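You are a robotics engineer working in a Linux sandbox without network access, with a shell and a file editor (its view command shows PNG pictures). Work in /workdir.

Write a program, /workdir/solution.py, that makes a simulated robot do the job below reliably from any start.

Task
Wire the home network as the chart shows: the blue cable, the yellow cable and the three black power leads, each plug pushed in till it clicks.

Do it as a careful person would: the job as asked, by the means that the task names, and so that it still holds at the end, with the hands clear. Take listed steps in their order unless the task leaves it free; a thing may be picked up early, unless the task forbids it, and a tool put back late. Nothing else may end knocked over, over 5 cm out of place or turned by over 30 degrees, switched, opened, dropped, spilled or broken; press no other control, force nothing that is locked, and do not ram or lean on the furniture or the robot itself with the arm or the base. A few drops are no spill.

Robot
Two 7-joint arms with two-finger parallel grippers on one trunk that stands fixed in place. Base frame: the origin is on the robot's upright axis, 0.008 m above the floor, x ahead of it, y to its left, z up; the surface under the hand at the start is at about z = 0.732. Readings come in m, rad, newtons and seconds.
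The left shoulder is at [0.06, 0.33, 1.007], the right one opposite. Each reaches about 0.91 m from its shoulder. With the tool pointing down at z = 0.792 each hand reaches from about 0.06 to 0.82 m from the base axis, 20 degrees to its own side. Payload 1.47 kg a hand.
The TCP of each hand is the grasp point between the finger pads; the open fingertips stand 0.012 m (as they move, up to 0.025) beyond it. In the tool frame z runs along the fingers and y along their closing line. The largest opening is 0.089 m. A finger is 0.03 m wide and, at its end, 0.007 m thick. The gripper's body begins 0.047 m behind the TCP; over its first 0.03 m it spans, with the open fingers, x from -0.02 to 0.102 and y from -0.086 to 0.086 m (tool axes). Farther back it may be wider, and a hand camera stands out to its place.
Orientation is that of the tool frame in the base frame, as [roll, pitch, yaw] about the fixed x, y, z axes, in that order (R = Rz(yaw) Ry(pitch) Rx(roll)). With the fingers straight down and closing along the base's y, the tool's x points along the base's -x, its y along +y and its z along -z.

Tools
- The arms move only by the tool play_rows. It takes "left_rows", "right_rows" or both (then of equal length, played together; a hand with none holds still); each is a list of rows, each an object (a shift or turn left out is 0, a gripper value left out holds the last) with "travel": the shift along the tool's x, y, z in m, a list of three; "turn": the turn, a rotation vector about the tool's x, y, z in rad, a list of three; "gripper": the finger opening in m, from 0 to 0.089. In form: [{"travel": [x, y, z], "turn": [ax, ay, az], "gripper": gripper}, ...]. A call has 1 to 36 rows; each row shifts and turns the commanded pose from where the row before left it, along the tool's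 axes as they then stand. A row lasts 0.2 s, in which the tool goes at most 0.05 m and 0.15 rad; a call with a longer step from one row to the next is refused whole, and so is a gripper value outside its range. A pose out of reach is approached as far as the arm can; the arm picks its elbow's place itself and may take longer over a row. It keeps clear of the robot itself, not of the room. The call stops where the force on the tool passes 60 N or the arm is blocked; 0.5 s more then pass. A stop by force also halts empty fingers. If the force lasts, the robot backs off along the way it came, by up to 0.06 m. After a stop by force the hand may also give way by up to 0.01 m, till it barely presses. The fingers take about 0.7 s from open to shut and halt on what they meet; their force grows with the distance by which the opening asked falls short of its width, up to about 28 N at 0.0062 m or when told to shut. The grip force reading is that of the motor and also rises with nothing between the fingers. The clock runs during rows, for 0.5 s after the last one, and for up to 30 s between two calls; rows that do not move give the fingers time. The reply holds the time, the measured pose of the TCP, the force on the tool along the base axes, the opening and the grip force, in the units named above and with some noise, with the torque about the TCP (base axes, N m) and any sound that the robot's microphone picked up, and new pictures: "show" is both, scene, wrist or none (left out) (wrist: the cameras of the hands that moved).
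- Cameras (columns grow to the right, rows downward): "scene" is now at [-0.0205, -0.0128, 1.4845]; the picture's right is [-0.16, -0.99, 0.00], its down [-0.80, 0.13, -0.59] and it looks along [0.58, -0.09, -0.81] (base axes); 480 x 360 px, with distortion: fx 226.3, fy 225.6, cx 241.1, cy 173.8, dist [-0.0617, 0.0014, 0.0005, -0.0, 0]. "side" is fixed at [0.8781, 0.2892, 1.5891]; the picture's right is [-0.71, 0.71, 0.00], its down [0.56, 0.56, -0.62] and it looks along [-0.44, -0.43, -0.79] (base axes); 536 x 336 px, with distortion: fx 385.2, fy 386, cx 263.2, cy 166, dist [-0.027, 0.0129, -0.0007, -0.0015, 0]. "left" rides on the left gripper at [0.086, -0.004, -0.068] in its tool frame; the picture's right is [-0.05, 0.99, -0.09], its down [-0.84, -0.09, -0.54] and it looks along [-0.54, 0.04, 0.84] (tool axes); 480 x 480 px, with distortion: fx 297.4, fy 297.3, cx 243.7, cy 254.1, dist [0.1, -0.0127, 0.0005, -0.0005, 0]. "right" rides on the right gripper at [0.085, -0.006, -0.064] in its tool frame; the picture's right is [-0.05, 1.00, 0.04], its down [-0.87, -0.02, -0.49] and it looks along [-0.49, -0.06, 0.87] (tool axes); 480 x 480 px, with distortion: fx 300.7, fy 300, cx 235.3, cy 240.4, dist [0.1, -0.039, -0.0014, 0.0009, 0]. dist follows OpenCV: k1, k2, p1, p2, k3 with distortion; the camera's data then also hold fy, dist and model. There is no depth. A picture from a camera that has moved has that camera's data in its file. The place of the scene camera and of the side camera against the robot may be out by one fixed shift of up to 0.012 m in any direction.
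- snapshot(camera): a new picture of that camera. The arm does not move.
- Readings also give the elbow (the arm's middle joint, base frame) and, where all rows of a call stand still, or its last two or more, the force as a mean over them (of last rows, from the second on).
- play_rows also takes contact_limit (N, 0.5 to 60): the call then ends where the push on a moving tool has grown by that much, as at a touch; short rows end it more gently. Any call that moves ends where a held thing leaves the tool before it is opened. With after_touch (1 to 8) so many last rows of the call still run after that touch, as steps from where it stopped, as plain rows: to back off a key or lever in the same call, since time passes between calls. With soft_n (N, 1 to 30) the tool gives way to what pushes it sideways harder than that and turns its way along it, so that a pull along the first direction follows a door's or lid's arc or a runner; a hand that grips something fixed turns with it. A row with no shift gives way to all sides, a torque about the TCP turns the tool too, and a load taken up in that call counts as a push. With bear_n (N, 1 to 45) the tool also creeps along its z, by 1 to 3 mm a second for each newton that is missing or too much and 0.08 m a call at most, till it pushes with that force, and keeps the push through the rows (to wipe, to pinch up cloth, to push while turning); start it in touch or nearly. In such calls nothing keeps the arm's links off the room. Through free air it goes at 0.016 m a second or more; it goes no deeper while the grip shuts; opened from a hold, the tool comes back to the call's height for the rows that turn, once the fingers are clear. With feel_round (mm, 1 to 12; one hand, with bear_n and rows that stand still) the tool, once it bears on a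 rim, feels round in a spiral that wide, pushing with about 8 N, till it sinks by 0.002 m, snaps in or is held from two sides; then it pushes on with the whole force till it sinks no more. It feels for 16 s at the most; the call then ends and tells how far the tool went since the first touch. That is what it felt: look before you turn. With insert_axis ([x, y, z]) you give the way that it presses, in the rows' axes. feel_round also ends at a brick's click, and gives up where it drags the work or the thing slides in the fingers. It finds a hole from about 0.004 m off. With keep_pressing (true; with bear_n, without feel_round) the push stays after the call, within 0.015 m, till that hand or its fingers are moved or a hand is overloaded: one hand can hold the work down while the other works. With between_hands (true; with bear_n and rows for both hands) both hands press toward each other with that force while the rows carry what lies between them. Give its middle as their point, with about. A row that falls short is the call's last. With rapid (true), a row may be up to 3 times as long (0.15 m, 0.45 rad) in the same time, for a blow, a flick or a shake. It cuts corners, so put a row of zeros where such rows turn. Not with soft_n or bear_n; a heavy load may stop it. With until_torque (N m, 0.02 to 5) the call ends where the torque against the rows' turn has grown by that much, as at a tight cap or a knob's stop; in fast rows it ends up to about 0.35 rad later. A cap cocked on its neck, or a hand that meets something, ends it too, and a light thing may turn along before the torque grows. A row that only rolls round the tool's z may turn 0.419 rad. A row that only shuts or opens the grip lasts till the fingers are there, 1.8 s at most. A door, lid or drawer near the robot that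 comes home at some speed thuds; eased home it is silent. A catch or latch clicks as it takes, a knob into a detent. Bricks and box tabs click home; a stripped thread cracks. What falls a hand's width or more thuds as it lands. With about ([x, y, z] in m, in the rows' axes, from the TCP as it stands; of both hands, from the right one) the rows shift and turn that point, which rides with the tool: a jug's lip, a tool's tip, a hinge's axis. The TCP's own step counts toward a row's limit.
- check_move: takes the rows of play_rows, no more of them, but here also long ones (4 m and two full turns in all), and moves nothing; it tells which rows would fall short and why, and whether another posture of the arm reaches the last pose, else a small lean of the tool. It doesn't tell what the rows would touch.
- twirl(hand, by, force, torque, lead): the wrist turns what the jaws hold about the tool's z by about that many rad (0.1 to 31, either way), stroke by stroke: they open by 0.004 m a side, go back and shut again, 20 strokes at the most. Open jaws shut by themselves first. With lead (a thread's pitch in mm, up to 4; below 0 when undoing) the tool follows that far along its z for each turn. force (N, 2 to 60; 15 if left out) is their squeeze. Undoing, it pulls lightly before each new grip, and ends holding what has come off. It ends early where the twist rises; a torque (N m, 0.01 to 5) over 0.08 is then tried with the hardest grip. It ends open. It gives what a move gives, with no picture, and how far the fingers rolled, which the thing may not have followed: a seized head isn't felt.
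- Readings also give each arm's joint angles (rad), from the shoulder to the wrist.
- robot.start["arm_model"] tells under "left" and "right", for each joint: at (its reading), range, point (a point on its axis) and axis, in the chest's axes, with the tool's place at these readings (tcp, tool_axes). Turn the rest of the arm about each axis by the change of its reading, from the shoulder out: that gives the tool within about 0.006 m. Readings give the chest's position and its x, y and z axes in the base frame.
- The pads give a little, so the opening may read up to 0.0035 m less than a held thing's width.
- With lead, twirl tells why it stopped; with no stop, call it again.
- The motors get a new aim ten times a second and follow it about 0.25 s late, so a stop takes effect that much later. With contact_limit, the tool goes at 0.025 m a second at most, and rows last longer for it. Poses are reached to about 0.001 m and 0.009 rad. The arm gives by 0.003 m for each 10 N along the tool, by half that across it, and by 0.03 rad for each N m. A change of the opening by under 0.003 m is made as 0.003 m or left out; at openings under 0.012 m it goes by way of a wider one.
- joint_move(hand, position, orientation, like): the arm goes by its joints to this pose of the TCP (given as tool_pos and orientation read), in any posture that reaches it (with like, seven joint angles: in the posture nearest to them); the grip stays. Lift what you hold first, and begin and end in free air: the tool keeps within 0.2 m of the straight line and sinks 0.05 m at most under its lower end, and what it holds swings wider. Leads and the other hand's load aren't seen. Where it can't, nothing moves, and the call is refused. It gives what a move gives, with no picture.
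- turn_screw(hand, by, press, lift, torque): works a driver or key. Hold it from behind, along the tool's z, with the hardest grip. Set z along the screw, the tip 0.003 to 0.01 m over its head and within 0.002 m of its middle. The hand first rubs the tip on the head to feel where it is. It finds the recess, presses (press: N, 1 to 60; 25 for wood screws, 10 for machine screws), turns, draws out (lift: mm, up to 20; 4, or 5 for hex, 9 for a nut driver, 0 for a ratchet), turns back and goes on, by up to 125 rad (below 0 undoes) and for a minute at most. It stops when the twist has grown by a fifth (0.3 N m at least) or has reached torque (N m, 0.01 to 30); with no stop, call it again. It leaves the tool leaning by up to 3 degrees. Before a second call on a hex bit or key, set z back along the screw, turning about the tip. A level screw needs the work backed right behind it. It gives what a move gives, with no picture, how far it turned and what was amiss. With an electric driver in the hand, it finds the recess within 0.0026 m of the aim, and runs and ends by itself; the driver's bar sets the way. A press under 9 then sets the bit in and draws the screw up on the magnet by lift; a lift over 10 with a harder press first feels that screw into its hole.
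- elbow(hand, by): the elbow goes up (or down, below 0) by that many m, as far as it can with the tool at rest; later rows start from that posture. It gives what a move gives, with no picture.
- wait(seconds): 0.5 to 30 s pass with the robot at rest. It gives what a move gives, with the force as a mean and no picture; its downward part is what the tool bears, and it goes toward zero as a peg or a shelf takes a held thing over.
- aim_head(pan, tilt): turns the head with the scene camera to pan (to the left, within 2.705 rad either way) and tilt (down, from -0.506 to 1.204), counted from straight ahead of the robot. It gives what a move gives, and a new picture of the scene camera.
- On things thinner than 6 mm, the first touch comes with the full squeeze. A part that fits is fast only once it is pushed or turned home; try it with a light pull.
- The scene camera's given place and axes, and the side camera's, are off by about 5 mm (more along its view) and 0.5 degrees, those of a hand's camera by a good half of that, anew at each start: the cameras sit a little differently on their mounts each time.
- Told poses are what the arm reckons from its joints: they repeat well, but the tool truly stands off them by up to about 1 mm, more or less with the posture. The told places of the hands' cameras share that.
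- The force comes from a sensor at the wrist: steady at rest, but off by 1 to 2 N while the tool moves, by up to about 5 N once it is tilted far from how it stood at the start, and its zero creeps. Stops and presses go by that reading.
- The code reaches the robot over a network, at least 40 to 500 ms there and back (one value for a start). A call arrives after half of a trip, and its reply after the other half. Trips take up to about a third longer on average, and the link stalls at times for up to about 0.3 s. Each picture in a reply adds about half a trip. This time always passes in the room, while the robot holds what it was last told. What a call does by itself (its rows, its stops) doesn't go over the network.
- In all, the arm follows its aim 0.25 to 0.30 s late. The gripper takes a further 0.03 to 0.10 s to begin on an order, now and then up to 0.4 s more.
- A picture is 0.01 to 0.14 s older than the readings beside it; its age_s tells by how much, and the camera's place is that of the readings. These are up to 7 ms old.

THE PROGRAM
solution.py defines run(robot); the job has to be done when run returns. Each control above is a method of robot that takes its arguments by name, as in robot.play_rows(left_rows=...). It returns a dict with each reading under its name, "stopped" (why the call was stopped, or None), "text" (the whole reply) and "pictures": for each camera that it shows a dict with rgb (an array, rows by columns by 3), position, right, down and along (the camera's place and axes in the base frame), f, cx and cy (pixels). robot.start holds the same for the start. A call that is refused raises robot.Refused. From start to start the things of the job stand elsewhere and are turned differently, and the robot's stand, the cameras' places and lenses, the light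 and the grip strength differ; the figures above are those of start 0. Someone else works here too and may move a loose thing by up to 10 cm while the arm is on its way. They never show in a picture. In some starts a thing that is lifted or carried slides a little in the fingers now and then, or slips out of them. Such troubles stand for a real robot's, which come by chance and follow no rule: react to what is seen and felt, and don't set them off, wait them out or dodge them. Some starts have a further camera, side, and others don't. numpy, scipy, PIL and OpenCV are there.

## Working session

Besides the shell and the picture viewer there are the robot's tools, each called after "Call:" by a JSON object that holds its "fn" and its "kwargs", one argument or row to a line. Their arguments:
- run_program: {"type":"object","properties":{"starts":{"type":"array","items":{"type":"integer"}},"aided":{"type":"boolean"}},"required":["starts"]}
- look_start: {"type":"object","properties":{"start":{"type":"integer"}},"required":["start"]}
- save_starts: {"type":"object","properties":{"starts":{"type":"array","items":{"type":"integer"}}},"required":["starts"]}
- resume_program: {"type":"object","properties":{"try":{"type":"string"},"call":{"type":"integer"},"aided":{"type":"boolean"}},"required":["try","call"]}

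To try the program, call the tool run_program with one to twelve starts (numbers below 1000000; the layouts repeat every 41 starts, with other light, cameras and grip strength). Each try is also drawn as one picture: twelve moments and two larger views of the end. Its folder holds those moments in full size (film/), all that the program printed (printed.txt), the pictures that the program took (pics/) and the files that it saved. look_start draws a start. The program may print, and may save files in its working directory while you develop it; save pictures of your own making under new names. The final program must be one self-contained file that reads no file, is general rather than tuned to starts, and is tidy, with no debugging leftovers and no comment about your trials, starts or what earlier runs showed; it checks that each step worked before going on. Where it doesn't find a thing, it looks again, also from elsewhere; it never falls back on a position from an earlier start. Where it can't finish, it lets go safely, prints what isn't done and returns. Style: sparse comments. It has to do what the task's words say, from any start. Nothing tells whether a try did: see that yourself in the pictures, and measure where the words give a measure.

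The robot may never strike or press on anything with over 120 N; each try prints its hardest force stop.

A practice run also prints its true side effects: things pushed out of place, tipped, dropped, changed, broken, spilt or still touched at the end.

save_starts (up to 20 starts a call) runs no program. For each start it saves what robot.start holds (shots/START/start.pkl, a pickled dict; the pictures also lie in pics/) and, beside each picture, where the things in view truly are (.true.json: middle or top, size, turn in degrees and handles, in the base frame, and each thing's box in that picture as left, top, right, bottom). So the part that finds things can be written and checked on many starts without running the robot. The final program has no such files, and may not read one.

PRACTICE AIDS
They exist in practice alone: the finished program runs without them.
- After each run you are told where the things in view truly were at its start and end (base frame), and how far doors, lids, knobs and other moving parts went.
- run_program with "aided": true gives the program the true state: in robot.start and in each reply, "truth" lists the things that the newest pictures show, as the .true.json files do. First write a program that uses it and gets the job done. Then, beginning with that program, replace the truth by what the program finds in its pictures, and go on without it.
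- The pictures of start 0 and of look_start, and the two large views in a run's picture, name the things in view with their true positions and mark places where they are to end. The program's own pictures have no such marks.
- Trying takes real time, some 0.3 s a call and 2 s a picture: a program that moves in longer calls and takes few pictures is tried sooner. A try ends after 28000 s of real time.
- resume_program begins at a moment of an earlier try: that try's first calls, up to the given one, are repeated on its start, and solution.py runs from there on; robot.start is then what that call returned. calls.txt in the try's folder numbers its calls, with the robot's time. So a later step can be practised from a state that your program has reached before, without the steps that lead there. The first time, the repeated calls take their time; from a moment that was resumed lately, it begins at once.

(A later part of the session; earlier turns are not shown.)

```bash
cd /workdir/dev; sed -n 1,345p p7_job.py
```

```text
# ---------------------------------------------------------------- the job

class Wiring:
    def __init__(self, robot):
        self.arms = Arms(robot)
        self.bench = None
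        self.sockets = np.zeros((len(SOCKET_Y), 3))
        self.links = []
        self.plugs = [Plug(colour, end=end) for colour in ['black'] * 3 + ['yellow', 'blue'] for end in HANDS]
        self.leads = Leads(self.plugs)
        self.views, self.mirages, self.visits, self.grasps = [], [], [], []
        self.hold, self.pops = None, 0

    # ---- getting about

    def camera(self, hand, along, out, up, tilt):
        return stance(self.bench.point(along, out, up), self.bench.yaw, tilt, of=self.arms.eye[hand])

    def aside(self, hand):
        return self.camera(hand, 0.35 - SIDE[hand] * 0.55, 0.24, 0.29, 0.0)

    def over(self, hand, goal, height=0.115):
        """A way to the goal that keeps the hand high, and away from the devices while it turns."""
        start, ends = self.arms.now[hand], []
        turning = abs(goal[3] - start[3]) > 0.3
        for one in (start, goal):
            _, out, up = self.bench.coordinates(one[:3])
            high = moved(one, UP * max(0, height - up))
            ends.append([high, moved(high, self.bench.out * max(0, 0.09 - out) * turning)])
        way = [start] + ends[0] + ends[1][::-1] + [goal]
        return [b for a, b in zip(way, way[1:]) if np.abs(a - b).max() > 0.001][:-1] + [goal]

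    def look(self, goals):
        if not self.arms.move({hand: self.over(hand, goal) for hand, goal in goals.items()}, opening=OPEN, look=True):
            for hand, goal in goals.items():
                self.arms.guarded(hand, self.over(hand, goal), 0.02, 15)
        return [paint(self.arms.view(hand), self.bench) for hand in goals]

    def look_closely(self, hand, point):
        """Three views of a point, by this hand if it reaches far enough."""
        along, out, up = self.bench.coordinates(point)

        def goals():
            return [self.camera(hand, along + SIDE[hand] * aside, np.clip(out + nearer, 0.075, 0.33), up + 0.188, tilt)
                    for aside, nearer, tilt in ((-0.07, 0.08, -0.05), (0.07, 0.08, -0.05), (0, -0.02, -0.22))]
        if self.arms.stretch(hand, np.array(goals())).max() > 1.03:
            hand = self.nearest_hand(point)
        self.park(OTHER[hand])
        return [self.look({hand: goal})[0] for goal in goals()]

    def park(self, *hands):
        ways = {hand: self.over(hand, self.aside(hand)) for hand in hands
                if np.abs(self.aside(hand) - self.arms.now[hand]).max() > 0.03}
        if ways:
            self.arms.move(ways)

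    def withdraw(self, hand):
        """Takes the empty hand up. A cord that has caught on the fingers is shed by moving them."""
        arms = self.arms
        arms.move({hand: [backed(arms.now[hand], 0.035)]}, step=0.02)
        top = moved(arms.now[hand], UP * max(0.005, 0.115 - self.bench.coordinates(arms.now[hand][:3])[2]))
        for opening in (0, OPEN, PINCH):
            if arms.guarded(hand, [top], 0.02, 7):
                return
            dbg('SNARED', arms.force(hand))
            arms.grip(hand, opening)

    def taken(self):
        return [self.bench.coordinates(self.sockets[plug.socket])[0] for plug in self.plugs if plug.seated]

    def nearest_hand(self, point):
        return min(HANDS, key=lambda hand: np.linalg.norm(point - self.arms.shoulder[hand]))

    # ---- getting to know the place

    def find_devices(self):
        for hand in HANDS:
            self.arms.ease(hand)
        for x, y, z, tilt in ((0.36, 0.25, 1.04, 0.1), (0.42, 0.2, 1.08, 0.15), (0.32, 0.3, 1.1, 0.1)):
            self.arms.move({hand: [stance(np.array([x, SIDE[hand] * y - 0.03, z]), 0.0, tilt)] for hand in HANDS},
                           opening=OPEN, look=True)
            for hand in HANDS:
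                self.arms.calibrate(hand)
            row, match = find_row([self.arms.view(hand) for hand in HANDS])
            dbg('row', row, match)
            if match > 0.25:
                self.bench = Bench(row, row[2] - SOCKET_HEIGHT)
                if self.measure_sockets():
                    return
        raise Stuck('the devices were not found')

    def measure_sockets(self):
        matches = np.zeros(len(SOCKET_Y))
        for devices in ((0, 2), (1, 3)):
            readings = {hand: [] for hand in HANDS}
            for aside, *rest in ((-0.04, 0.15, 0.14, 0.42), (0, 0.105, 0.195, 0.1), (0.04, 0.15, 0.14, 0.42)):
                self.look({hand: self.camera(hand, aside - SOCKET_Y[SOCKET_DEVICE == device].mean(), *rest)
                           for hand, device in zip(HANDS, devices)})
                for hand in HANDS:
                    self.arms.calibrate(hand)
                    readings[hand].append(self.arms.reading)
            for hand, device in zip(HANDS, devices):
                views, own = [self.arms.view(hand, reading) for reading in readings[hand]], SOCKET_DEVICE == device
                self.sockets[own], matches[own] = find_sockets(views, self.bench.row, device)
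        x, y, z = self.sockets.T
        line = np.polyfit(y, x, 1)
        dbg('sockets', matches, (np.polyval(line, y) - x) * 1000, (z - z.mean()) * 1000, np.diff(y) * -1000)
        if matches.mean() < 0.7 or np.abs(np.polyval(line, y) - x).max() > 0.004 or np.ptp(z) > 0.007:
            return False
        row = np.array([np.polyval(line, y[0]), y[0], z.mean(), -np.arctan(line[0])])
        self.bench = Bench(row, row[2] - SOCKET_HEIGHT)
        return True

    def read_links(self):
        readings = []
        for hand, along, out in (('left', 0.3, 0.15), ('left', 0.38, 0.17), ('left', 0.24, 0.13),
                                 ('right', 0.46, 0.13), ('right', 0.38, 0.15), ('right', 0.32, 0.19)):
            self.park(OTHER[hand])
            links = read_chart(self.look({hand: self.camera(hand, along, out, 0.27, 0.85)})[0], self.bench.row)
            dbg('chart', links)
            if links:
                readings.append(sorted(links, key=lambda link: link[1:]))
                if readings.count(readings[-1]) > 1:
                    break
        if not readings:
            raise Stuck('the chart could not be read')
        self.links = max(readings, key=readings.count)

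    def touch_table(self):
        """Finds the table's height with the fingers, at a bare spot for each hand."""
        heights = []
        for hand in HANDS:
            self.park(OTHER[hand])
            spots = self.bench.point(*lattice(0.35 - SIDE[hand] * np.arange(0.1, 0.38, 0.02),
                                              np.arange(0.07, 0.25, 0.01), [0]).T)
            stances = stance(spots, self.bench.yaw, of=TIP)
            down = stances[(crowding(self.views, np.c_[spots, stances[:, 3]]) + self.arms.strain(hand, stances)).argmin()]
            self.arms.move({hand: self.over(hand, moved(down, UP * 0.025))}, opening=0.015)
            self.arms.guarded(hand, [moved(down, UP * 0.005)], 0.004, 5)
            if not self.arms.guarded(hand, [moved(down, UP * -0.007)], 0.001, 3.5):
                heights.append(self.arms.now[hand][2] - TIP[2] - 0.0006)
            dbg('touch', hand, heights, self.bench.table, self.arms.reading[hand + '_contact_force'])
            self.withdraw(hand)
        heights = [h for h in heights if abs(h - self.bench.table) < 0.005 and h < min(heights) + 0.0022]
        if heights:
            self.bench = Bench(self.bench.row, np.mean(heights))

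    # ---- finding plugs

    def loose(self, colour=None):
        return [plug for plug in self.plugs if not plug.seated and colour in (None, plug.colour)]

    def survey(self):
        """Looks over the table, checks the seated plugs and finds the loose ones."""
        bench, self.views, widened, pops = self.bench, [], False, self.unchecked_pops()
        for aside, *rest in ((0.35, 0.27, 0.27, -0.15), (0.15, 0.27, 0.27, -0.15),
                             (0.15, 0.21, 0.25, 0.05), (0.35, 0.21, 0.25, 0.05)):
            self.views += self.look({hand: self.camera(hand, 0.35 - SIDE[hand] * aside, *rest) for hand in HANDS})
        self.check_seats(pops)
        for colour in filter(self.loose, KINDS):
            plugs, found = self.loose(colour), []
            for least, *region in SEARCHES:
                if sum(one.match > 0.5 for one in found) < len(plugs):
                    if region[0] > 0 and not widened:
                        self.views, widened = self.views + self.look({'right': self.aside('right')}), True
                    found = distinct(found + [
                        one for one in find_plugs(self.views, colour, bench.grid(*region))
                        if one.match > min(0.7, least + 0.2 * count_near(self.mirages, one.place, 0.008))])
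            for pair in follow(plugs, found, bench):
                dbg('MIX', [tell(self, p) for p in pair])
                self.leads.mix(*pair)
            dbg('survey', colour, np.round([f.match for f in found[:9]], 2), [tell(self, p) for p in plugs])
        for plug in self.loose():
            if plug.home is None and plug.match:
                plug.home = bench.coordinates(plug.place)[0]
        self.leads.check_lengths()
        for hand in HANDS:
            self.arms.ease(hand)

    def unchecked_pops(self):
        return self.arms.sounds.count('pop') - self.pops

    def check_seats(self, pops):
        """After the sound of a plug coming out, sees which socket is empty."""
        shown = {plug: in_socket(self.views, self.bench, plug.colour, self.sockets[plug.socket])
                 for plug in self.plugs if plug.seated}
        for plug in sorted(shown, key=shown.get)[:pops]:
            dbg('UNSEATED', plug.socket, {p.socket: round(v, 2) for p, v in shown.items()})
            plug.seated = shown[plug] > 0.3
        self.pops += pops

    def inspect(self, hand, plug):
        """Measures a plug from close by. Returns the views, or None if it isn't where it was."""
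        along, out, up = self.bench.coordinates(plug.place)
        up = up if plug.match else 0.007
        views = self.look_closely(hand, self.bench.point(along, out, up))
        near = span(0.016, 0.002)
        found = find_plugs(views, plug.colour, self.bench.point(along + near, out + near[:, None], up), close=True)
        found = [one for one in found if one.match > 0.3 and plug is min(
            self.loose(plug.colour), key=lambda known: np.linalg.norm(one.place - known.place) if known.home else 1)]
        if not found:
            dbg('inspect: none')
            self.mirages.append(plug.place)
            return None
        best = max(found, key=lambda one: one.match - 20 * np.linalg.norm((one.place - plug.place)[:2]))
        raw = best.pose.copy()  # dbg
        settle(views, self.bench, best)
        plug.pose, plug.match = best.pose, best.match
        dbg('inspect', tell(self, plug, True), 'raw', round((raw[2] - self.bench.table) * 1000, 1), raw[4:])
        return views

    def haul_up(self, colour):
        """Draws back a cord of this colour that runs over the table's edge. Tells whether there was one."""
        edge = np.r_[lattice([-0.092], np.arange(0.0, 0.296, 0.002), [0.003]),
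                     lattice(np.arange(-0.092, 0.85, 0.002), [0.296], [0.003])]
        spots = self.bench.point(*edge.T)
        shown = known_mean(seen(self.views, colour, spots)) * (np.abs(edge[:, 0] - 0.8) > 0.015)
        for plug in self.loose(colour):
            if plug.match:
                shown[np.linalg.norm(spots - plug.place, axis=1) < 0.1] = 0
        k = shown.argmax()
        dbg('haul', colour, edge[k], shown[k])
        if shown[k] > 0.4:
            inward, along = self.bench.point(MIDDLE, 0.05, 0) - spots[k], np.clip(edge[k, 0], 0.1, 0.61)
            hanging, arc = KINDS[colour].length - 0.33, np.array([0, 0.8, 1.5])
            way = self.bench.point(along + np.copysign(hanging, MIDDLE - along) * np.sin(arc),
                                   0.29 - 0.85 * hanging + 0.02 * arc, hanging * np.cos(arc))
            self.drag(colour, np.r_[spots[k], np.arctan2(inward[1], inward[0])], way, 1.5)
        return shown[k] > 0.4

    # ---- taking and laying down

    def reaches_socket(self, hand, plug, yaw, tilt):
        mouth = self.sockets[plug.socket] + self.bench.out * 0.012
        at = np.atleast_2d(stance(mouth, yaw, tilt, of=TIP))
        return (self.arms.stretch(hand, at) < 1) & (clearance(self.bench, [], at, 0.015, 0.0) > 0)

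    def hand_for(self, plug):
        """The hand that best reaches both the plug and its socket, else the one nearest the plug."""
        effort = {}
        for hand in HANDS:
            stretch = self.arms.stretch(hand, stance(plug.place, plug.pose[3], 0.25, of=TIP))
            if stretch < 1 and self.reaches_socket(hand, plug, self.bench.yaw, 0.25)[0]:
                effort[hand] = stretch + (SIDE[hand] * wrap(plug.pose[3] - self.bench.yaw) < -0.5)
        return min(effort, key=effort.get) if effort else self.nearest_hand(plug.place)

    def choose_grasp(self, hand, plug, views, to_use):
        """The best way to take the plug that the arm reaches, if there is one."""
        arms, bench, grasps = self.arms, self.bench, []
        up = bench.coordinates(plug.place)[2]
        floor = up - plug.kind.half[2] if up > 0.06 else 0.0
        for way in (by_sides, by_ends):
            width, stances, ready, cost = way(plug, bench.table + floor)
            stances = within_wrist(hand, bench, stances)
            gap = clearance(bench, self.taken(), stances, width + PLAY, floor - 0.006 if floor else 0.074)
            ready &= self.reaches_socket(hand, plug, stances[:, 3] - wrap(plug.pose[3] - bench.yaw), stances[:, 4])
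            blocked = clutter(views, stances, width + PLAY, plug)
            cost = (cost + 8 * blocked + 0.7 * (to_use & ~ready) + np.interp(gap, [-0.003, 0, 0.008], [0.85, 0.25, 0])
                    + arms.strain(hand, stances) + 0.3 * count_near(self.grasps, stances[:, :3], 0.007))
            able = (gap > (-0.003 if way is by_ends else 0.002)) & (arms.stretch(hand, stances) < 1.03)
            grasps += [Grasp(stances[k], width, way is by_ends, bool(ready[k]), blocked[k], cost[k])
                       for k in np.flatnonzero(able & np.isfinite(cost))]
        while grasps:
            best = min(grasps, key=lambda grasp: grasp.cost)
            if arms.reaches(hand, self.over(hand, best.stance)):
                dbg('grasp', best.stance[3:], 'cost %.2f ready %d blocked %.3f width %.3f' % (best.cost, best.ready, best.clutter, best.width))
                return best
            dbg('UNREACHABLE', best.stance)
            wrists = in_room(np.array([[0, 0, -0.15]]), np.array([one.stance for one in [best] + grasps]))[:, 0]
            grasps = list(itertools.compress(grasps, np.linalg.norm(wrists[1:] - wrists[0], axis=1) > 0.025))
        return None

    def misses(self, plug):
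        return count_near(self.visits, plug.place, 0.012)

    def fetch(self, plug, to_use):
        """Takes a plug in hand; where it can't be got at, shifts it instead. Tells whether it is held."""
        unsure, misses = len(self.leads.partners(plug)) > 1, self.misses(plug)
        hand = self.hand_for(plug) if to_use and not (unsure or misses or plug.rolls) else self.nearest_hand(plug.place)
        dbg('FETCH' if to_use else 'SHIFT', hand, tell(self, plug), 'socket', plug.socket, 'tries', plug.tries, 'unsure' * unsure)
        views = self.inspect(hand, plug)
        if not views:
            return False
        self.park(OTHER[hand])
        self.arms.set_elbow(hand, ELBOW_LOW)
        grasp = self.choose_grasp(hand, plug, views, to_use)
        self.visits.append(plug.place)
        awkward = not grasp or grasp.clutter > 0.13 or self.bench.margin(plug.place) < 0
        if not grasp or plug.caught or misses % 3 == (0 if awkward else 2):
            if self.tow(plug, views, 0.14 if grasp and misses < 2 else 0.3) or not grasp:
                return False
        if self.pick(hand, plug, grasp):
            self.visits.pop()
            if unsure and hand == plug.end:
                self.tug()
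        return self.hold is not None

    def reach_round(self, hand, plug, grasp):
        """Brings the open fingers round a plug, if it is still in its place. Tells how far they fell short."""
        arms, goal = self.arms, grasp.stance
        self.grasps.append(goal[:3])
        if not arms.move({hand: self.over(hand, backed(goal, 0.042))}, 0.03, grasp.width + PLAY, look=True):
            return np.inf
        view, at_rest = paint(arms.view(hand), self.bench), arms.force(hand)
        pose, match = climb(lambda poses: outline_match([view], plug.colour, poses, 0.0015),
                            plug.pose, [0.0007, 0.0007, 0, 0.03, 0, 0], 1)
        dbg('hover', match, (pose - plug.pose)[:4] * 1000)
        if match < 0.4 * plug.match or np.linalg.norm(pose[:3] - plug.place) > 0.004:
            dbg('MOVED', match, (pose - plug.pose)[:4] * 1000)
            return np.inf
        for above, step, force in ((0.014, 0.005, 6), (0, 0.002, 5), (0, 0.002, 5)):
            arms.guarded(hand, [backed(goal, above)], step, force)
            short = np.linalg.norm(arms.now[hand][:3] - goal[:3])
            if short < 0.002 or np.linalg.norm(arms.force(hand) - at_rest) > 3:
                break
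        return short

    def pick(self, hand, plug, grasp):
        arms, round_nose = self.arms, plug.colour == 'black'
        short = self.reach_round(hand, plug, grasp)
        spare = arms.grip(hand, 0) - grasp.width if short < 0.005 else -1
        dbg('pick short %.4f spare %.4f' % (short, spare), arms.force(hand), arms.reading[hand + '_grasp_force'])
        if not -0.003 < spare < (0.014 if grasp.endwise else 0.0055):
            arms.grip(hand, grasp.width + PLAY)
            self.withdraw(hand)
            return False
        square = -0.0009 < spare < 0.0016 or round_nose and spare > 0.004
        (point, tool), (yaw, tilt, lean) = tool_pose(arms.reading, hand), grasp.stance[3:]
        if not grasp.endwise:
            tilt = np.arctan(-(plug.axis @ tool[:, 2]) / (plug.axis @ tool[:, 0]))
            plug.pose[2] = max(plug.pose[2], self.bench.table + plug.kind.half[2] + spare / 2 * (spare > 0.0016))
            plug.rolls = 0 if round_nose or square else (1, 1, -1, -1)[plug.tries % 4]
        elif plug.rolls:
            tilt, plug.rolls = -tilt, plug.rolls - np.sign(plug.rolls)
        if grasp.endwise: dbg('END', plug.rolls)  # dbg
        self.hold = Hold(hand, plug, grasp, (plug.tip - point) @ tool * [1, grasp.endwise, 1],
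                         yaw - self.bench.yaw - wrap(plug.pose[3] - self.bench.yaw), tilt, lean,
                         grasp.ready and square and short < 0.004)
        arms.guarded(hand, [backed(arms.now[hand], 0.028)], 0.008, 12)
        return self.holding()

    def holding(self):
        if self.hold and self.arms.opening(self.hold.hand) < min(0.009, 0.75 * self.hold.grasp.width):
```

```bash
cd /workdir/dev; sed -n 346,700p p7_job.py
```

```text
            dbg('LOST', self.arms.opening(self.hold.hand))
            self.release()
        return self.hold is not None

    def release(self):
        hold, self.hold = self.hold, None
        self.arms.grip(hold.hand, max(hold.grasp.width + PLAY, self.arms.opening(hold.hand) + 0.006))
        self.withdraw(hold.hand)

    def held(self):
        """The held plug's tip and yaw; its pose is brought up to date."""
        hold, now = self.hold, self.arms.now[self.hold.hand]
        tip, yaw, kind = now[:3] + tool_axes(*now[3:]) @ hold.tip, now[3] - hold.turn, hold.plug.kind
        hold.plug.pose = np.r_[tip - heading(yaw) * (kind.half[0] + kind.nose), yaw, 0, 0]
        return tip, yaw

    def carry(self, *goals):
        """Carries the held plug through the stances; if its cord catches, tries once more from higher up."""
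        for height in (CARRY_HEIGHT, 2 * CARRY_HEIGHT):
            if self.holding():
                arms, hand = self.arms, self.hold.hand
                way = self.over(hand, goals[0], height + self.hold.tip[2]) + list(goals[1:])
                arrived = arms.guarded(hand, way, 0.03, 9)
                if not arrived:
                    dbg('SNAG', tell(self, self.hold.plug), self.arms.force(hand))
                    arms.guarded(hand, [moved(arms.now[hand], 0.012 * unit(arms.force(hand)))], 0.004, 25)
                self.held()
                if arrived:
                    return self.holding()
        return False

    def lay_down(self, clear_of=None):
        """Lays the held plug on a bare spot: out of another plug's way, else where a hand can go on to its socket."""
        arms, hold, bench = self.arms, self.hold, self.bench
        plug, yaw = hold.plug, self.held()[1]
        along, out, turn = lattice(np.arange(-0.03, 0.77, 0.015), np.arange(0.08, 0.255, 0.01), span(0.5, 0.5)).T
        yaws = bench.yaw + np.clip(yaw - bench.yaw + turn, -1.9, 1.9)
        places = bench.point(along, out, 0.003)
        tips = places + heading(yaws) * (plug.kind.half[0] + plug.kind.nose) + UP * (plug.kind.half[2] - 0.0025)
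        stances, way = hold.at(tips, yaws), places - plug.place
        cost = np.linalg.norm(way, axis=1) + np.maximum(0, -way @ plug.axis) + 0.06 * np.abs(turn)
        cost += arms.strain(hold.hand, stances, 0.96) + (clearance(bench, self.taken(), stances, 0.04) < 0.004)
        cost += SIDE[hold.hand] * (stances[:, 3] - bench.yaw) < -0.5
        cost += 3 * np.maximum(0, 0.08 + 0.05 * ramp(np.abs(yaws - bench.yaw), 1.0, 1.8) - out)
        if clear_of:
            cost += under_cord(bench, clear_of, places, 0.025)
        else:
            cost += arms.strain(self.nearest_hand(self.sockets[plug.socket]), stance(places, yaws, 0.1, of=TIP), 0.88)
        for other in self.leads.partners(plug):
            if other.match:
                cost += far_end_cost(bench, plug, other, places)
                cost += sum(0.12 * covers(places, other.place, third.place)
                            for third in self.loose() if third.match and third is not plug)
        best = np.argsort(cost)[:700]
        crowd = crowding(self.views, np.c_[places, yaws][best])
        k = best[(cost[best] + 4 * crowd).argmin()]
        dbg('lay down', along[k], out[k], yaws[k], 'crowd', crowd[(cost[best] + 4 * crowd).argmin()])
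        if self.carry(moved(stances[k], UP * 0.02)):
            arms.guarded(hold.hand, [stances[k]], 0.003, 4)
        self.set_down()

    def set_down(self):
        """Lowers a held plug onto whatever is under it, clear of the devices, and lets go."""
        if not self.hold:
            return
        arms, hold = self.arms, self.hold
        _, out, up = self.bench.coordinates(self.held()[0])
        if up > 0.018:
            clear = moved(arms.now[hold.hand], self.bench.out * max(0, 0.04 - out))
            arms.guarded(hold.hand, [clear], 0.004, 25)
            arms.guarded(hold.hand, [moved(clear, UP * (hold.plug.kind.half[2] - up))], 0.003, 6)
            self.held()
        self.release()

    # ---- shifting a plug that can't be got at

    def tow(self, plug, close_views, longest):
        """Drags a plug to a freer place by its cord, a caught one out from under the cords that cross it.

        Tells whether there was a place to take the cord.
        """
        bench, views = self.bench, close_views + self.views
        further = plug.caught * min(0.25, abs((plug.place - self.sockets[plug.socket]) @ bench.along))
        plug.caught = False
        cord = trace_cord(views, bench, plug, longest + further / 2)[2:]
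        if not len(cord):
            return False
        hand = self.nearest_hand(plug.place)
        stances = cord_grasps(hand, bench, cord)
        leash = np.linalg.norm(cord[:, :3] - plug.place, axis=1)
        cost = np.abs(leash - 0.8 * further) + 2 * clutter(views, stances + np.r_[UP * 0.002, 0, 0, 0], PINCH)
        cost += clearance(bench, self.taken(), stances, PINCH) < 0.004
        cost += (bench.margin(cord[:, :3]) < 0.018) + self.arms.strain(hand, stances)
        k = cost.argmin()
        dbg('tow cord', len(cord), 'leash', leash[k], 'cost', cost[k], bench.coordinates(cord[k, :3]))
        if cost[k] > 0.6:
            return False
        way = cord[k, :3] - plug.place
        turn, travel = lattice(span(1.2, 0.1), np.arange(0.04, 0.095, 0.01) + 0.4 * further).T
        yaws = np.arctan2(way[1], way[0]) + turn
        places = np.r_[plug.place[:2], bench.table + 0.003] + heading(yaws) * travel[:, None]
        ends = places + heading(yaws) * leash[k]
        along, out, _ = bench.coordinates(ends)
        cost = (travel + 0.03 * np.abs(turn) + 1.5 * crowding(views, np.c_[places, yaws])
                + 4 * np.maximum(0, 0.075 - bench.coordinates(places)[1])
                + 10 * np.maximum(0, np.maximum(np.abs(out - 0.15) - 0.08, np.abs(along - 0.35) - 0.39)))
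        j = cost.argmin()
        dbg('tow to', bench.coordinates(places[j]), along[j], out[j], turn[j], cost[j])
        return self.drag(plug.colour, cord[k], ends[[j]] + UP * 0.012)

    def drag(self, colour, spot, way, swing=0.3):
        """Pinches a cord near the spot (x, y, z, heading) and draws it along the way. Tells whether it got at it."""
        bench, arms, hand = self.bench, self.arms, self.nearest_hand(spot[:3])
        spot, match = fit_cord(self.look_closely(hand, spot[:3]), bench, colour, spot, swing)
        pinch = cord_grasps(hand, bench, spot[None])[0]
        dbg('cord', bench.coordinates(spot[:3]), spot[3], match)
        if match < 0.35 or clearance(bench, self.taken(), pinch[None], PINCH)[0] < 0:
            return False
        x, y, _ = way[0] - spot[:3]
        yaw = pinch[3] + wrap(np.arctan2(y, x) - spot[3]) / 2 - bench.yaw
        yaw = bench.yaw + SIDE[hand] * max(-0.5, SIDE[hand] * yaw)
        if arms.move({hand: self.over(hand, backed(pinch, 0.04))}, 0.03, PINCH):
            if arms.guarded(hand, [backed(pinch, 0.004)], 0.004, 6):
                arms.guarded(hand, [backed(pinch, -0.003)], 0.001, 3.5)
            arms.move({hand: [backed(arms.now[hand], 0.0003)]})
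            width = arms.grip(hand, 0)
            dbg('pinch', width, arms.now[hand][2] - pinch[2], arms.force(hand))
            if width > 0.0015:
                arms.guarded(hand, [backed(pinch, 0.015), *stance(way, yaw, of=TIP)], 0.012, 8)
                arms.guarded(hand, [backed(arms.now[hand], pinch[2] + 0.007 - arms.now[hand][2])], 0.004, 5)
            arms.grip(hand, PINCH + 0.006)
        self.withdraw(hand)
        return True

    # ---- telling the black leads apart

    def tug(self):
        """Draws the held plug outward, while the other hand watches, till it shows which far plug is on its cord."""
        bench, hold, leads = self.bench, self.hold, self.leads
        plug, watcher, length = hold.plug, OTHER[hold.hand], hold.plug.kind.length
        others = [other for other in self.loose(plug.colour) if other.end != plug.end and other.match]
        middle = np.mean([bench.coordinates(other.place)[0] for other in others] + [0.35 - SIDE[watcher] * 0.3])
        grid = bench.grid(middle - 0.28, middle + 0.28, 0.004, 0.32, 0.007)

        def watch():
            if others:
                follow(others, find_plugs([paint(self.arms.view(watcher), bench)], plug.colour, grid), bench, 0.04)
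            return {other: other.place for other in others if other.match}
        self.look({watcher: self.camera(watcher, middle, 0.28, 0.32, 0.05)})
        before = watch()
        tip, yaw = self.held()
        along, out, _ = bench.coordinates(tip)
        yaw += wrap(bench.yaw + SIDE[hold.hand] * np.pi / 2 - yaw)
        far = [other.place for other in leads.partners(plug) if other.home]
        outward = -SIDE[hold.hand]
        for tip in bench.point(np.arange(along, 0.35 + outward * 0.54, outward * 0.02), np.clip(out, 0.08, 0.16), 0.035):
            if far and np.linalg.norm(far - tip, axis=1).max() < length - 0.02:
                continue
            arrived = self.arms.guarded(hold.hand, [hold.at(tip, yaw)], 0.01, 6)
            self.held()
            if not self.holding():
                return
            now = watch()
            leads.check_lengths()
            taut = [other for other in leads.partners(plug)
                    if other.match and np.linalg.norm(other.place - plug.place) > length - 0.045]
            came = {other: (now[other] - before[other]) @ bench.along * outward for other in now if other in before}
            drawn = [other for other in taut if (came.get(other, 0) > 0.045 if arrived else other.seated)]
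            dbg('tug', arrived, tell(self, plug), [(tell(self, o), round(came.get(o, 0) * 1000), round(np.linalg.norm(o.place - plug.place) * 1000)) for o in others], len(leads.orders))
            if len(drawn) == 1:
                leads.join(plug, drawn[0])
            if not arrived or len(leads.partners(plug)) == 1:
                dbg('PAIRS', [(tell(self, a), tell(self, b)) for a, b in leads.pairs()[:3]], len(leads.orders))
                return

    # ---- plugging in

    def before_socket(self, out, up=0.0):
        """The stance for the held plug's tip, nose up by as much as the arm will give under the push."""
        return self.hold.at(self.sockets[self.hold.plug.socket] + self.bench.out * out + UP * up, self.bench.yaw, 0.02)

    def depth(self):
        return (self.sockets[self.hold.plug.socket] - self.held()[0]) @ self.bench.out

    def bear(self, force, pitches=(), **options):
        """Presses the plug toward its socket, giving way sideways. Rocking it through pitches frees it if it wedges."""
        arms, hand = self.arms, self.hold.hand
        axes = self.bench.axes @ tool_axes(*arms.now[hand][3:])
        give = self.bench.axes @ arms.force(hand) * [0.0001, 0, 0.0002] @ axes
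        turns = rocking(axes, np.maximum(pitches, -0.1 - arms.now[hand][4])) if pitches else np.zeros((4, 3))
        rows = [{'travel': (give / 6).tolist()} if 'feel_round' not in options else {}] * 6
        arms.call('play_rows', **{hand + '_rows': rows + [{'turn': turn.tolist()} for turn in turns]},
                  bear_n=force, about=self.hold.tip.tolist(), insert_axis=(-axes[1]).tolist(), **options)
        dbg('push', ('F' if options else 'R' if pitches else 'B') + str(force), 'depth %.1f' % (self.depth() * 1000), truly(self))

    def press_home(self):
        """Presses ever harder, feeling for the hole where the plug stands on its rim. Tells whether it clicked."""
        arms, nose, clicks = self.arms, self.hold.plug.kind.nose, self.arms.sounds.count('snap')

        def clicked():
            return arms.sounds.count('snap') > clicks
        arms.guarded(self.hold.hand, [self.before_socket(-nose - 0.006)], 0.002, 12)
        dbg('push', 14, 'depth %.1f' % (self.depth() * 1000), truly(self))
        entered, jams = 0.3 * nose, 0
        for rise in (0.0, 0.003, -0.003, None):
            for press in PRESSES:
                if not clicked() and entered < self.depth() < nose + 0.004:
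                    self.bear(*press)
            jams += self.depth() > entered
            if clicked() or rise is None or jams > 1 or self.depth() > nose + 0.002:
                return clicked()
            self.draw_back(0.004)
            arms.guarded(self.hold.hand, [self.before_socket(0.004, rise)], 0.003, 25)
            self.bear(12, feel_round=6)
            entered = 0.0 if 'sank' in str(arms.reading['stopped']) else 0.0018

    def draw_back(self, out):
        hand = self.hold.hand
        self.arms.move({hand: [moved(self.arms.now[hand], self.bench.out * (self.depth() + out))]}, step=0.003)

    def bring_to_socket(self):
        """If the cord catches, goes back to where the plug lay and round the outside of the other cords' loops."""
        hold, bench, at = self.hold, self.bench, self.before_socket
        lifted = moved(hold.grasp.stance, UP * 0.02)
        outside = moved(lifted, bench.out * max(0, 0.245 - bench.coordinates(lifted[:3])[1]))
        across = bench.along * ((at(0) - lifted)[:3] @ bench.along)
        way = at(0.08, 0.02), at(0.012, 0.018), at(0.008)
        arrived = self.carry(*way) or self.carry(lifted, moved(outside, across / 5), moved(outside, across)) and self.carry(*way)
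        hold.plug.caught = not arrived and self.holding()
        return arrived

    def insert(self):
        """Pushes the held plug into its socket till it clicks, and lets go. Takes it back if it doesn't."""
        hold = self.hold
        if not hold.firm or not self.reaches_socket(hold.hand, hold.plug, *self.before_socket(0)[3:5])[0]:
            return
        if self.bring_to_socket():
            self.arms.guarded(hold.hand, [self.before_socket(0.004)], 0.003, 10)
            dbg('before', tell(self, hold.plug, True), truly(self))
            hold.plug.seated = self.press_home()
            if hold.plug.seated:
                dbg('SEATED', hold.plug.socket)
                self.release()
                return
            self.draw_back(0.03)
        self.carry(moved(hold.grasp.stance, UP * 0.04))

    # ---- the whole job

    def assign(self):
        """Gives each plug its socket: the leads go to the links in their order along the row."""
        free = [link for link in self.links if not any(p.seated and p.socket in link[1:] for p in self.plugs)]
        for left, right in sorted(self.leads.pairs(), key=lambda pair: pair[1].home or 1):
            seated = {plug.socket for plug in (left, right) if plug.seated}
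            link = next(one for one in (self.links if seated else free) if one[0] == left.colour and seated <= set(one))
            free = [one for one in free if one != link]
            left.socket, right.socket = link[1:]

    def turn(self, plug):
        """The order of work. Plugs that cross over go early, while the cords they may catch on are slack."""
        link = next(link for link in self.links if plug.socket in link[1:])
        side = int(-SOCKET_Y[list(link[1:])].mean() > MIDDLE)
        crosses = plug.end != HANDS[side]
        return side if crosses and plug.colour == 'black' else 2 + 2 * side + crosses

    def in_the_way(self, plug):
        return [other for other in self.loose() if other is not plug and plug.match and other.match
                and other.shifts < 3 and under_cord(self.bench, plug, other.place)]

    def stranded(self):
        """The plugs that lie against the plank or are about to go over the table's edge."""
        return [plug for plug in self.loose() if plug.match and plug.shifts < 6
                and min(self.bench.coordinates(plug.place)[1], self.bench.margin(plug.place)) < 0.03]

    def beside(self, plug):
        """The plugs that may have been in the fingers' way, once a plug has been missed."""
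        return [other for other in self.loose() if other is not plug and plug.match and other.match
                and other.shifts < 3 and self.misses(plug) and np.linalg.norm(other.place - plug.place) < 0.05]

    def urgency(self, plug):
        rivals = sum(self.turn(other) == self.turn(plug) for other in self.in_the_way(plug))
        return plug.tries // 4, self.turn(plug), rivals, self.bench.coordinates(plug.place)[1] if plug.match else 1

    def step(self):
        """Gets the next plug one step on."""
        self.assign()
        plug = min(self.loose(), key=self.urgency)
        socket, others = plug.socket, self.stranded()[:1] or self.in_the_way(plug)
        others = self.beside((others + [plug])[0]) + others
        if others:
            other = min(others, key=lambda one: one.shifts)
            other.shifts += 1
            if self.fetch(other, False):
                self.lay_down(None if other is plug else plug)
            return
        plug.tries += 1 if plug.match else 3
        if not plug.match and (self.haul_up(plug.colour) or plug.pose is None):
            return
        if self.fetch(plug, True):
            self.assign()
            if plug.socket == socket and len(self.leads.partners(plug)) == 1:
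                self.insert()
        if self.hold:
            self.lay_down()

    def work(self):
        self.find_devices()
        self.read_links()
        self.survey()
        self.touch_table()
        for _ in range(60):
            if all(plug.tries >= 16 for plug in self.loose()):
                if not self.unchecked_pops():
                    return
            else:
                try:
                    self.step()
                except self.arms.robot.Refused as reason:
                    print('A move was refused:', reason)
                    self.set_down()
            self.survey()

    def finish(self):
        self.set_down()
        if self.bench:
            self.park(*HANDS)


def run(robot):
    job = Wiring(robot)
    for part in (job.work, job.finish):
        try:
            part()
        except (Stuck, robot.Refused) as reason:
            print('Stopped:', reason)
    for plug in job.loose():
        print('Not done: a %s plug is not plugged in' % plug.colour)
```

```bash
cd /workdir/dev; cat p2_row.py p3_chart.py; cat wrap.py; cat build.sh; cat ed.py; cat s.sh w.sh
```

```text
# ---------------------------------------------------------------- the row of devices

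# Row frame: origin at the first socket, x into the devices, y to the left, z up.
SOCKET_Y = -0.001 * np.array([0, 60, 154, 197.8, 241.5, 287.2, 383, 430.8, 478.6, 574.5, 620.1, 660, 700])
SOCKET_ROUND = np.array([1, 0, 0, 0, 0, 1, 1, 1, 1, 1, 0, 0, 0], bool)
SOCKET_DEVICE = np.array([0, 0, 1, 1, 1, 1, 2, 2, 2, 3, 3, 3, 3])
DEVICE_Y = -0.001 * np.array([[-30, 98], [127, 316], [356, 506], [552, 723]])
SOCKET_HEIGHT = 0.0445
DEVICE_TOP = 0.026


def body_pairs():
    """Pairs of points of which the first looks brighter: the white devices against their surroundings."""
    tv, modem, battery, router = DEVICE_Y
    pairs = []
    for white, other in ((modem, tv), (router, battery)):
        for y, far in zip(np.linspace(white[0] - 0.015, white[1] + 0.015, 5),
                          np.linspace(other[0] - 0.015, other[1] + 0.015, 5)):
            pairs += [((0, y, 0.012), (-0.002, y, -0.03)), ((0, y, 0.005), (0, far, 0.005)),
                      ((0.03, y, DEVICE_TOP), (0.03, far, DEVICE_TOP))]
        for y, out in ((white[0], 1), (white[1], -1)):
            pairs += [((x, y - out * 0.012, z), (x, y + out * 0.035, z)) for x, z in ((0, 0), (0.03, DEVICE_TOP))]
    pairs += [((-0.03, y, -SOCKET_HEIGHT), (-0.002, y, -0.03)) for y in np.linspace(0.02, -0.71, 14)]
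    return np.array(pairs)


def socket_pairs(index, margin):
    """Pairs of points across the rim of a socket's dark hole."""
    if SOCKET_ROUND[index]:
        out = heading(np.arange(12) * np.pi / 6)[:, :2]
        rim = 0.0033 * out
    else:
        out = np.repeat([[1, 0], [-1, 0], [0, 1], [0, -1]], 3, 0)
        rim = (out + out[:, ::-1] * np.tile([-0.6, 0, 0.6], 4)[:, None]) * [0.0066, 0.0049]
    pairs = np.stack([rim + margin * out, rim - margin * out], 1) + [SOCKET_Y[index], 0]
    return np.pad(pairs, ((0, 0), (0, 0), (1, 0)))


def contrast(views, images, pairs, poses, cap):
    """For each pose and pair: the capped contrast summed over the views, and how many views show it."""
    points = placed(pairs.reshape(-1, 3), poses)
    total, count = 0, 0
    for view, image in zip(views, images):
        values = view.at(image, points)
        step = np.clip(values[:, 0::2] - values[:, 1::2], -cap, cap) / cap
        total, count = total + np.nan_to_num(step), count + np.isfinite(step)
    return total, count


def pair_score(views, sigma, pairs, cap):
    images = [v.brightness(sigma) for v in views]

    def score(poses):
        total, count = contrast(views, images, pairs, poses, cap)
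        return (total / np.maximum(count, 1)).mean(1)
    return score


def find_row(views):
    """The row's pose (x, y, z, yaw) from distant views, and how well its sockets match."""
    bodies = pair_score(views, 3.0, body_pairs(), 0.6)
    poses = lattice(np.arange(0.42, 0.9, 0.012), span(0.32, 0.02), [0.785], span(0.42, 0.03))
    poses[:, :3] -= heading(poses[:, 3] + np.pi / 2) * SOCKET_Y[-1] / 2
    values = np.concatenate([bodies(part) for part in np.array_split(poses, 16)])
    holes = pair_score(views, 0.8, np.concatenate([socket_pairs(i, 0.0025) for i in range(len(SOCKET_Y))]), 0.5)

    def both(p):
        return holes(p) + 0.5 * bodies(p)
    found = []
    for k in np.argsort(-values)[:3]:
        rough, _ = climb(bodies, poses[k], [0.006, 0.01, 0, 0.015], 2)
        near = lattice(span(0.018, 0.003), span(0.024, 0.004), span(0.008, 0.008), span(0.03, 0.01))
        near[:, 0] += near[:, 3] * SOCKET_Y[-1] / 2 - near[:, 2]
        near = rough + near
        for j in np.argsort(-both(near))[:4]:
            found.append(climb(both, near[j], [0.002, 0.002, 0.002, 0.005], 3))
    pose = max(found, key=lambda f: f[1])[0]
    return pose, float(holes(pose[None])[0])


def find_sockets(views, row, device):
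    """The places of one device's sockets from close views, and how well each matches."""
    members = np.flatnonzero(SOCKET_DEVICE == device)
    middle = np.array([0, SOCKET_Y[members].mean(), 0])
    whole = pair_score(views, 1.5, np.concatenate([socket_pairs(i, 0.002) for i in members]) - middle, 0.5)
    near = np.r_[placed(middle, row[None])[0, 0], row[3]] + lattice(
        span(0.028, 0.002), span(0.026, 0.002), span(0.016, 0.002), span(0.03, 0.03))
    values = np.concatenate([whole(part) for part in np.array_split(near, 8)])
    pose, _ = climb(whole, near[values.argmax()], [0.001, 0.001, 0.001, 0.015], 2)
    places, matches = [], []
    for i in members:
        own = np.array([0, SOCKET_Y[i], 0])
        guess = np.r_[placed(own - middle, pose[None])[0, 0], pose[3]]
        guess, match = climb(pair_score(views, 1.0, socket_pairs(i, 0.0015) - own, 0.4), guess, [0.001] * 3 + [0], 1)
        guess, _ = climb(pair_score(views, 1.0, socket_pairs(i, 0.0007) - own, 1.5), guess, [0.0006] * 3 + [0], 4)
        places.append(guess[:3])
        matches.append(match)
    return np.array(places), np.array(matches)


# ---------------------------------------------------------------- the chart

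def chart_sheet(view, row):
    """The chart's ink, per colour channel, as seen square on at about a millimetre a pixel."""
    soft = blur(view.rgb, 0.6)
    ink = 1 - soft / (cv2.morphologyEx(blur(view.rgb, 1.2), cv2.MORPH_CLOSE, disc(8)) + 1)
    ink *= view.clear[..., None]
    middle = placed(np.array([0.23, SOCKET_Y[-1] / 2, 0.09]), row[None])[0, 0]
    down, along = np.meshgrid(span(0.14, 0.001), span(0.37, 0.001), indexing='ij')

    def sheet(image, yaw, lean):
        upward = UP * np.cos(lean) + heading(yaw) * np.sin(lean)
        points = middle + along[..., None] * heading(yaw - np.pi / 2) - down[..., None] * upward
        return np.nan_to_num(view.at(image, points))

    strokes = np.clip(ink.max(2) - 0.2, 0, None)

    def straightness(poses):
        return np.array([sum((np.diff(flat.sum(k)) ** 2).sum() for k in (0, 1))
                         for flat in (sheet(strokes, *pose) for pose in poses)])
    poses = lattice(row[3] + span(0.24, 0.08), 0.3 + span(0.1, 0.1))
    return sheet(ink, *climb(straightness, poses[straightness(poses).argmax()], [0.04, 0.05], 3)[0])


def read_chart(view, row):
    """The chart's connections as (colour, socket, socket), or None if it isn't legible."""
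    sheet = chart_sheet(view, row)
    ink, count = sheet.max(2), len(SOCKET_Y)
    solid = blur(cv2.erode(ink, np.ones((5, 5), np.uint8)), 1.0)
    peaks = solid * (solid == ndimage.maximum_filter1d(solid, 17, axis=1))
    top = int(np.sort(peaks, axis=1)[:, -count].argmax())
    squares = np.sort(np.argsort(peaks[top])[-count:])
    if peaks[top, squares].min() < 0.25:
        return None
    ends = {}
    for socket, x in enumerate(squares):
        leg = ink[top:, max(x - 3, 0):x + 4].max(1) > 0.3
        length = int(np.r_[ndimage.maximum_filter1d(leg, 17), False].argmin()) - 8
        if length > 15:
            ends[socket] = top + length - 2
    links = []
    for a, b in itertools.combinations(ends, 2):
        if abs(ends[a] - ends[b]) <= 5:
            y = (ends[a] + ends[b]) // 2
            bar = sheet[y - 3:y + 4, squares[a]:squares[b]].max(0)
            red, _, blue = np.median(bar, 0)
            colour = 'yellow' if blue > red + 0.22 else 'blue' if red > blue + 0.22 else 'black'
            links.append((np.mean(bar.max(1) > 0.3), colour, a, b))
    wiring = []
    for drawn, colour, a, b in sorted(links, reverse=True):
        if drawn > 0.7 and a in ends and b in ends and SOCKET_ROUND[a] == SOCKET_ROUND[b] == (colour == 'black'):
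            wiring.append((colour, a, b))
            del ends[a], ends[b]
    return wiring if sorted(w[0] for w in wiring) == ['black'] * 3 + ['blue', 'yellow'] else None


import pickle as _pk, time as _tm, traceback as _tb
_run = run
class _Proxy:
    def __init__(s, robot):
        s._r = robot; s.start = robot.start; s.Refused = robot.Refused; s.t0 = _tm.time(); s.n = 0; s.t = 0; s.truth = {}
        s.f = open('log.pks', 'wb'); s._put('start', {}, robot.start)
    def _put(s, name, k, r):
        r = dict(r)
        r['pictures'] = {c: {**p, 'rgb': cv2.imencode('.jpg', p['rgb'][..., ::-1], [1, 96, cv2.IMWRITE_JPEG_SAMPLING_FACTOR, cv2.IMWRITE_JPEG_SAMPLING_FACTOR_444])[1], 'jpg': 1} for c, p in (r.get('pictures') or {}).items()}
        if r.get('truth'): s.truth[s.n] = r['truth']
        tag = '/'.join(f.name for f in _tb.extract_stack()[-8:-2] if f.name not in ('call', 'move', 'run', '<module>', 'view', 'work', 'step'))
        _pk.dump((tag, name, r, k), s.f); s.f.flush()
    def __getattr__(s, name):
        def f(**k):
            r = getattr(s._r, name)(**k)
            if name == 'check_move': return r
            s.n += 1; s._put(name, k, r); s.t = r.get('t', s.t)
            if r.get('heard'): dbg('HEARD', r['heard'])
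            if r.get('stopped') and 'changed by as much' not in r['stopped']: dbg('STOP', r['stopped'][:170])
            if name == 'joint_move': dbg('JOINT_MOVE')
            for l in r['text'].split('\n'):
                if 'out of reach' in l and name != 'elbow': dbg('SHORT', l[:250])
            return r
        return f
def tell(job, p, fine=False):
    if p.pose is None: return None
    s, d, h = job.bench.coordinates(p.place) * 1000
    o = '%s%d(%d,%d,%d,%d m%.2f' % (p.colour[2], job.plugs.index(p), s, d, h, np.degrees(wrap(p.pose[3] - job.bench.yaw)), p.match)
    T = [t for n, ts in _P.truth.items() if n > _P.n - (1 if fine else 4) for t in ts if 'plug' in t['name'] and p.colour in t['name']]
    if T:
        t = min(T, key=lambda t: np.linalg.norm(t['centre'] - p.place)); a = heading(np.radians(t['yaw'] + 90))
        e = (p.place - t['centre'] + a * .0015 * (p.colour != 'black')) * 1000; ay = np.degrees(wrap(p.pose[3] - np.radians(t['yaw'] + 90)))
        if fine or np.linalg.norm(e) > 8 or abs(ay) > 20: o += ' %s %.1f %.1f %.1f %d t%d' % ('e' if np.linalg.norm(e) < 3 and abs(ay) < 6 else 'ERR', e @ a, np.cross(a, e)[2], e[2], ay, t['tilt'])
    return o + ')'
def truly(job):
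    h = job.hold; b = job.bench; p, R = tool_pose(job.arms.reading, h.hand); mouth = job.sockets[h.plug.socket]
    o = 'tip %s rot %s F %s w %.1f' % (np.round((job.held()[0] - mouth) @ b.axes.T * 1000, 1), np.round(np.degrees(job.arms.now[h.hand] - job.before_socket(0))[3:]).astype(int), np.round(job.arms.force(h.hand) @ b.axes.T).astype(int), job.arms.opening(h.hand) * 1000)
    T = [t for t in _P.truth.get(_P.n, []) if 'plug' in t['name'] and h.plug.colour in t['name']]
    if T:
        t = min(T, key=lambda t: np.linalg.norm(t['centre'] - p))
        o += ' true %s %d %d slip %d' % (np.round((t['centre'] - mouth) @ b.axes.T * 1000).astype(int), t['tilt'] - 90, t['yaw'] + 90 - np.degrees(b.yaw), ((t['centre'] - p) @ R)[0] * 1000)
    return o
def dbg(*a):
    with np.printoptions(precision=3, suppress=True, linewidth=400):
        print('[c%d t%.0f r%.0f]' % (_P.n, _P.t, _tm.time() - _P.t0), *[round(float(x), 4) if isinstance(x, float) else x for x in a], flush=True, file=_D)
_step = Wiring.step
def _logged_step(job):
    with open('state.pks', 'ab') as f:
        _pk.dump((_P.n, job.bench.row, job.bench.table, job.sockets, job.links, job.arms.shift, job.arms.cast, dict(job.arms.now),
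                  [dict(vars(p)) for p in job.plugs]), f)
    if _tm.time() - _P.t0 > _LIMIT: raise Stuck('dev time limit')
    try:
        return _step(job)
    except (Stuck, _P.Refused):
        raise
    except Exception:
        dbg('CRASH', _tb.format_exc()); _P.crashes = getattr(_P, '__dict__').get('crashes', 0) + 1
        if _P.crashes > 2: raise Stuck('crashes')
        if job.hold: job.set_down()
Wiring.step = _logged_step
_LIMIT = 3200
_BEHIND = False
def _experiment():
    def work(job):
        job.find_devices(); job.read_links(); job.survey()
        with open('state.pks', 'ab') as f:
            _pk.dump((_P.n, job.bench.row, job.bench.table, job.sockets, job.links, job.arms.shift, job.arms.cast, dict(job.arms.now), [dict(vars(p)) for p in job.plugs]), f)
        dbg('CAST', job.arms.cast, [np.round([f[0] for f in job.arms.fits[h]], 2) for h in HANDS])
        for p in job.plugs[:2] + job.plugs[6:9:2] + job.plugs[7:8]:
            if p.match: job.inspect(job.nearest_hand(p.place), p)
        job.plugs = []
    Wiring.work = work; Wiring.finish = lambda job: None
def run(robot):
    global _P, _D, _BEHIND, _LIMIT
    _D = open('dbg.txt', 'w'); _P = _Proxy(robot)
    # _experiment()
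    _run(_P)
    print('real time %.0f' % (_tm.time() - _P.t0))
cd /workdir/dev; sh mk.sh; cat src.py wrap.py > ../solution.py; cd ..; python3 -c "import solution"
def sub(f,*pairs):
    s=open(f).read()
    for a,b in pairs:
        if isinstance(a,tuple):
            assert s.count(a[0])==1,(f,a,s.count(a[0])); i=s.index(a[0]); j=s.index(a[1],i+1); s=s[:i]+b+s[j:]
        else:
            assert s.count(a)==1,(f,a,s.count(a)); s=s.replace(a,b)
    open(f,'w').write(s)
#!/bin/sh
# s.sh run starts... : only the steps that were not plain
r=$1; shift
for s in "$@"; do echo "== $s"; ./w.sh ${r}_start$s | sed 's/ JOINT_MOVE//g; s/ERR [-0-9. ]* t9[01] //' | grep -v -E '^c[0-9]+ F . [a-z0-9(),!-]*>[0-9]+ g1/[.0-9]* (PAIRS1 )?(p14:[-0-9]* )(F12:[0-9]* )?(R9:[0-9]* )?(B17:[0-9]* )?(B22:[0-9]* )?OK$' | grep -v -E '^c[0-9]+ [SF] . [a-z0-9(),!-]*>[0-9]+ g0/[.0-9]* (END )?(PAIRS1 )?lay\([^)]*\)$' | cut -c1-230 | tail -n +2; done
#!/bin/sh
# w.sh dir from to : one line per step
awk -v a=${2:-0} -v b=${3:-99999} '{c=substr($1,3)+0; if(c>=a && c<=b) print}' /workdir/runs/$1/dbg.txt | python3 -c "
import sys,re
o=''
for l in sys.stdin:
    m=re.match(r'\[c(\d+) t(\d+) r\d+\] (\S+) ?(.*)',l.strip())
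    if not m: continue
    c,t,k,r=m.groups(); w=r.split()
    if k in('FETCH','SHIFT'): o+='\nc%s %s %s %s->%s'%(c,k[0],w[0][0],w[1]+')'+('!' if 'ERR' in r else ''),w[w.index('socket')+1])
    elif k=='grasp': o+=' g%s/%s'%(w[-5],w[-3].lstrip('0'))
    elif k=='inspect' and 'ERR' in r: o+=' '+r[r.index('ERR'):r.index(')')]
    elif k=='inspect:': o+=' NONE'
    elif k=='pick' and (float(w[1])>.003 or not -.0009<float(w[3])<.0016): o+=' short%s spare%s'%(w[1],w[3])
    elif k=='width' and not -.0009<float(w[0])<.0013: o+=' width'+w[0]
    elif k=='END': o+=' END'
    elif k=='push': o+=' %s%s:%.0f'%('p'*w[0].isdigit(),w[0],float(w[2]))
    elif k=='FEEL': o+=' F:'+w[1]
    elif k=='SEATED': o+=' OK'
    elif k=='lay': o+=' lay(%d,%d,%d c%.2f)'%(float(w[1])*1e3,float(w[2])*1e3,float(w[3])*57.3,float(w[5]))
    elif k=='tow' and w[0]=='cord': o+=' tow%s/%s'%(w[3],w[5])
    elif k=='pinch': o+=' pinch'+w[0]
    elif k=='PAIRS': o+=' PAIRS'+w[-1]
    elif k=='HEARD' and 'snap' not in r: o+=' <'+r[:12]+'>'
    elif k=='STOP' and 'sank' not in r and 'snap' not in r: o+=' STOP:'+r[9:50]
    elif k in('SNAG','LOST','MOVED','MIX','UNSEATED','shove','JOINT_MOVE','SHORT','CRASH','haul','SNARED','UNREACHABLE'): o+=' '+k
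print(o)
"
```

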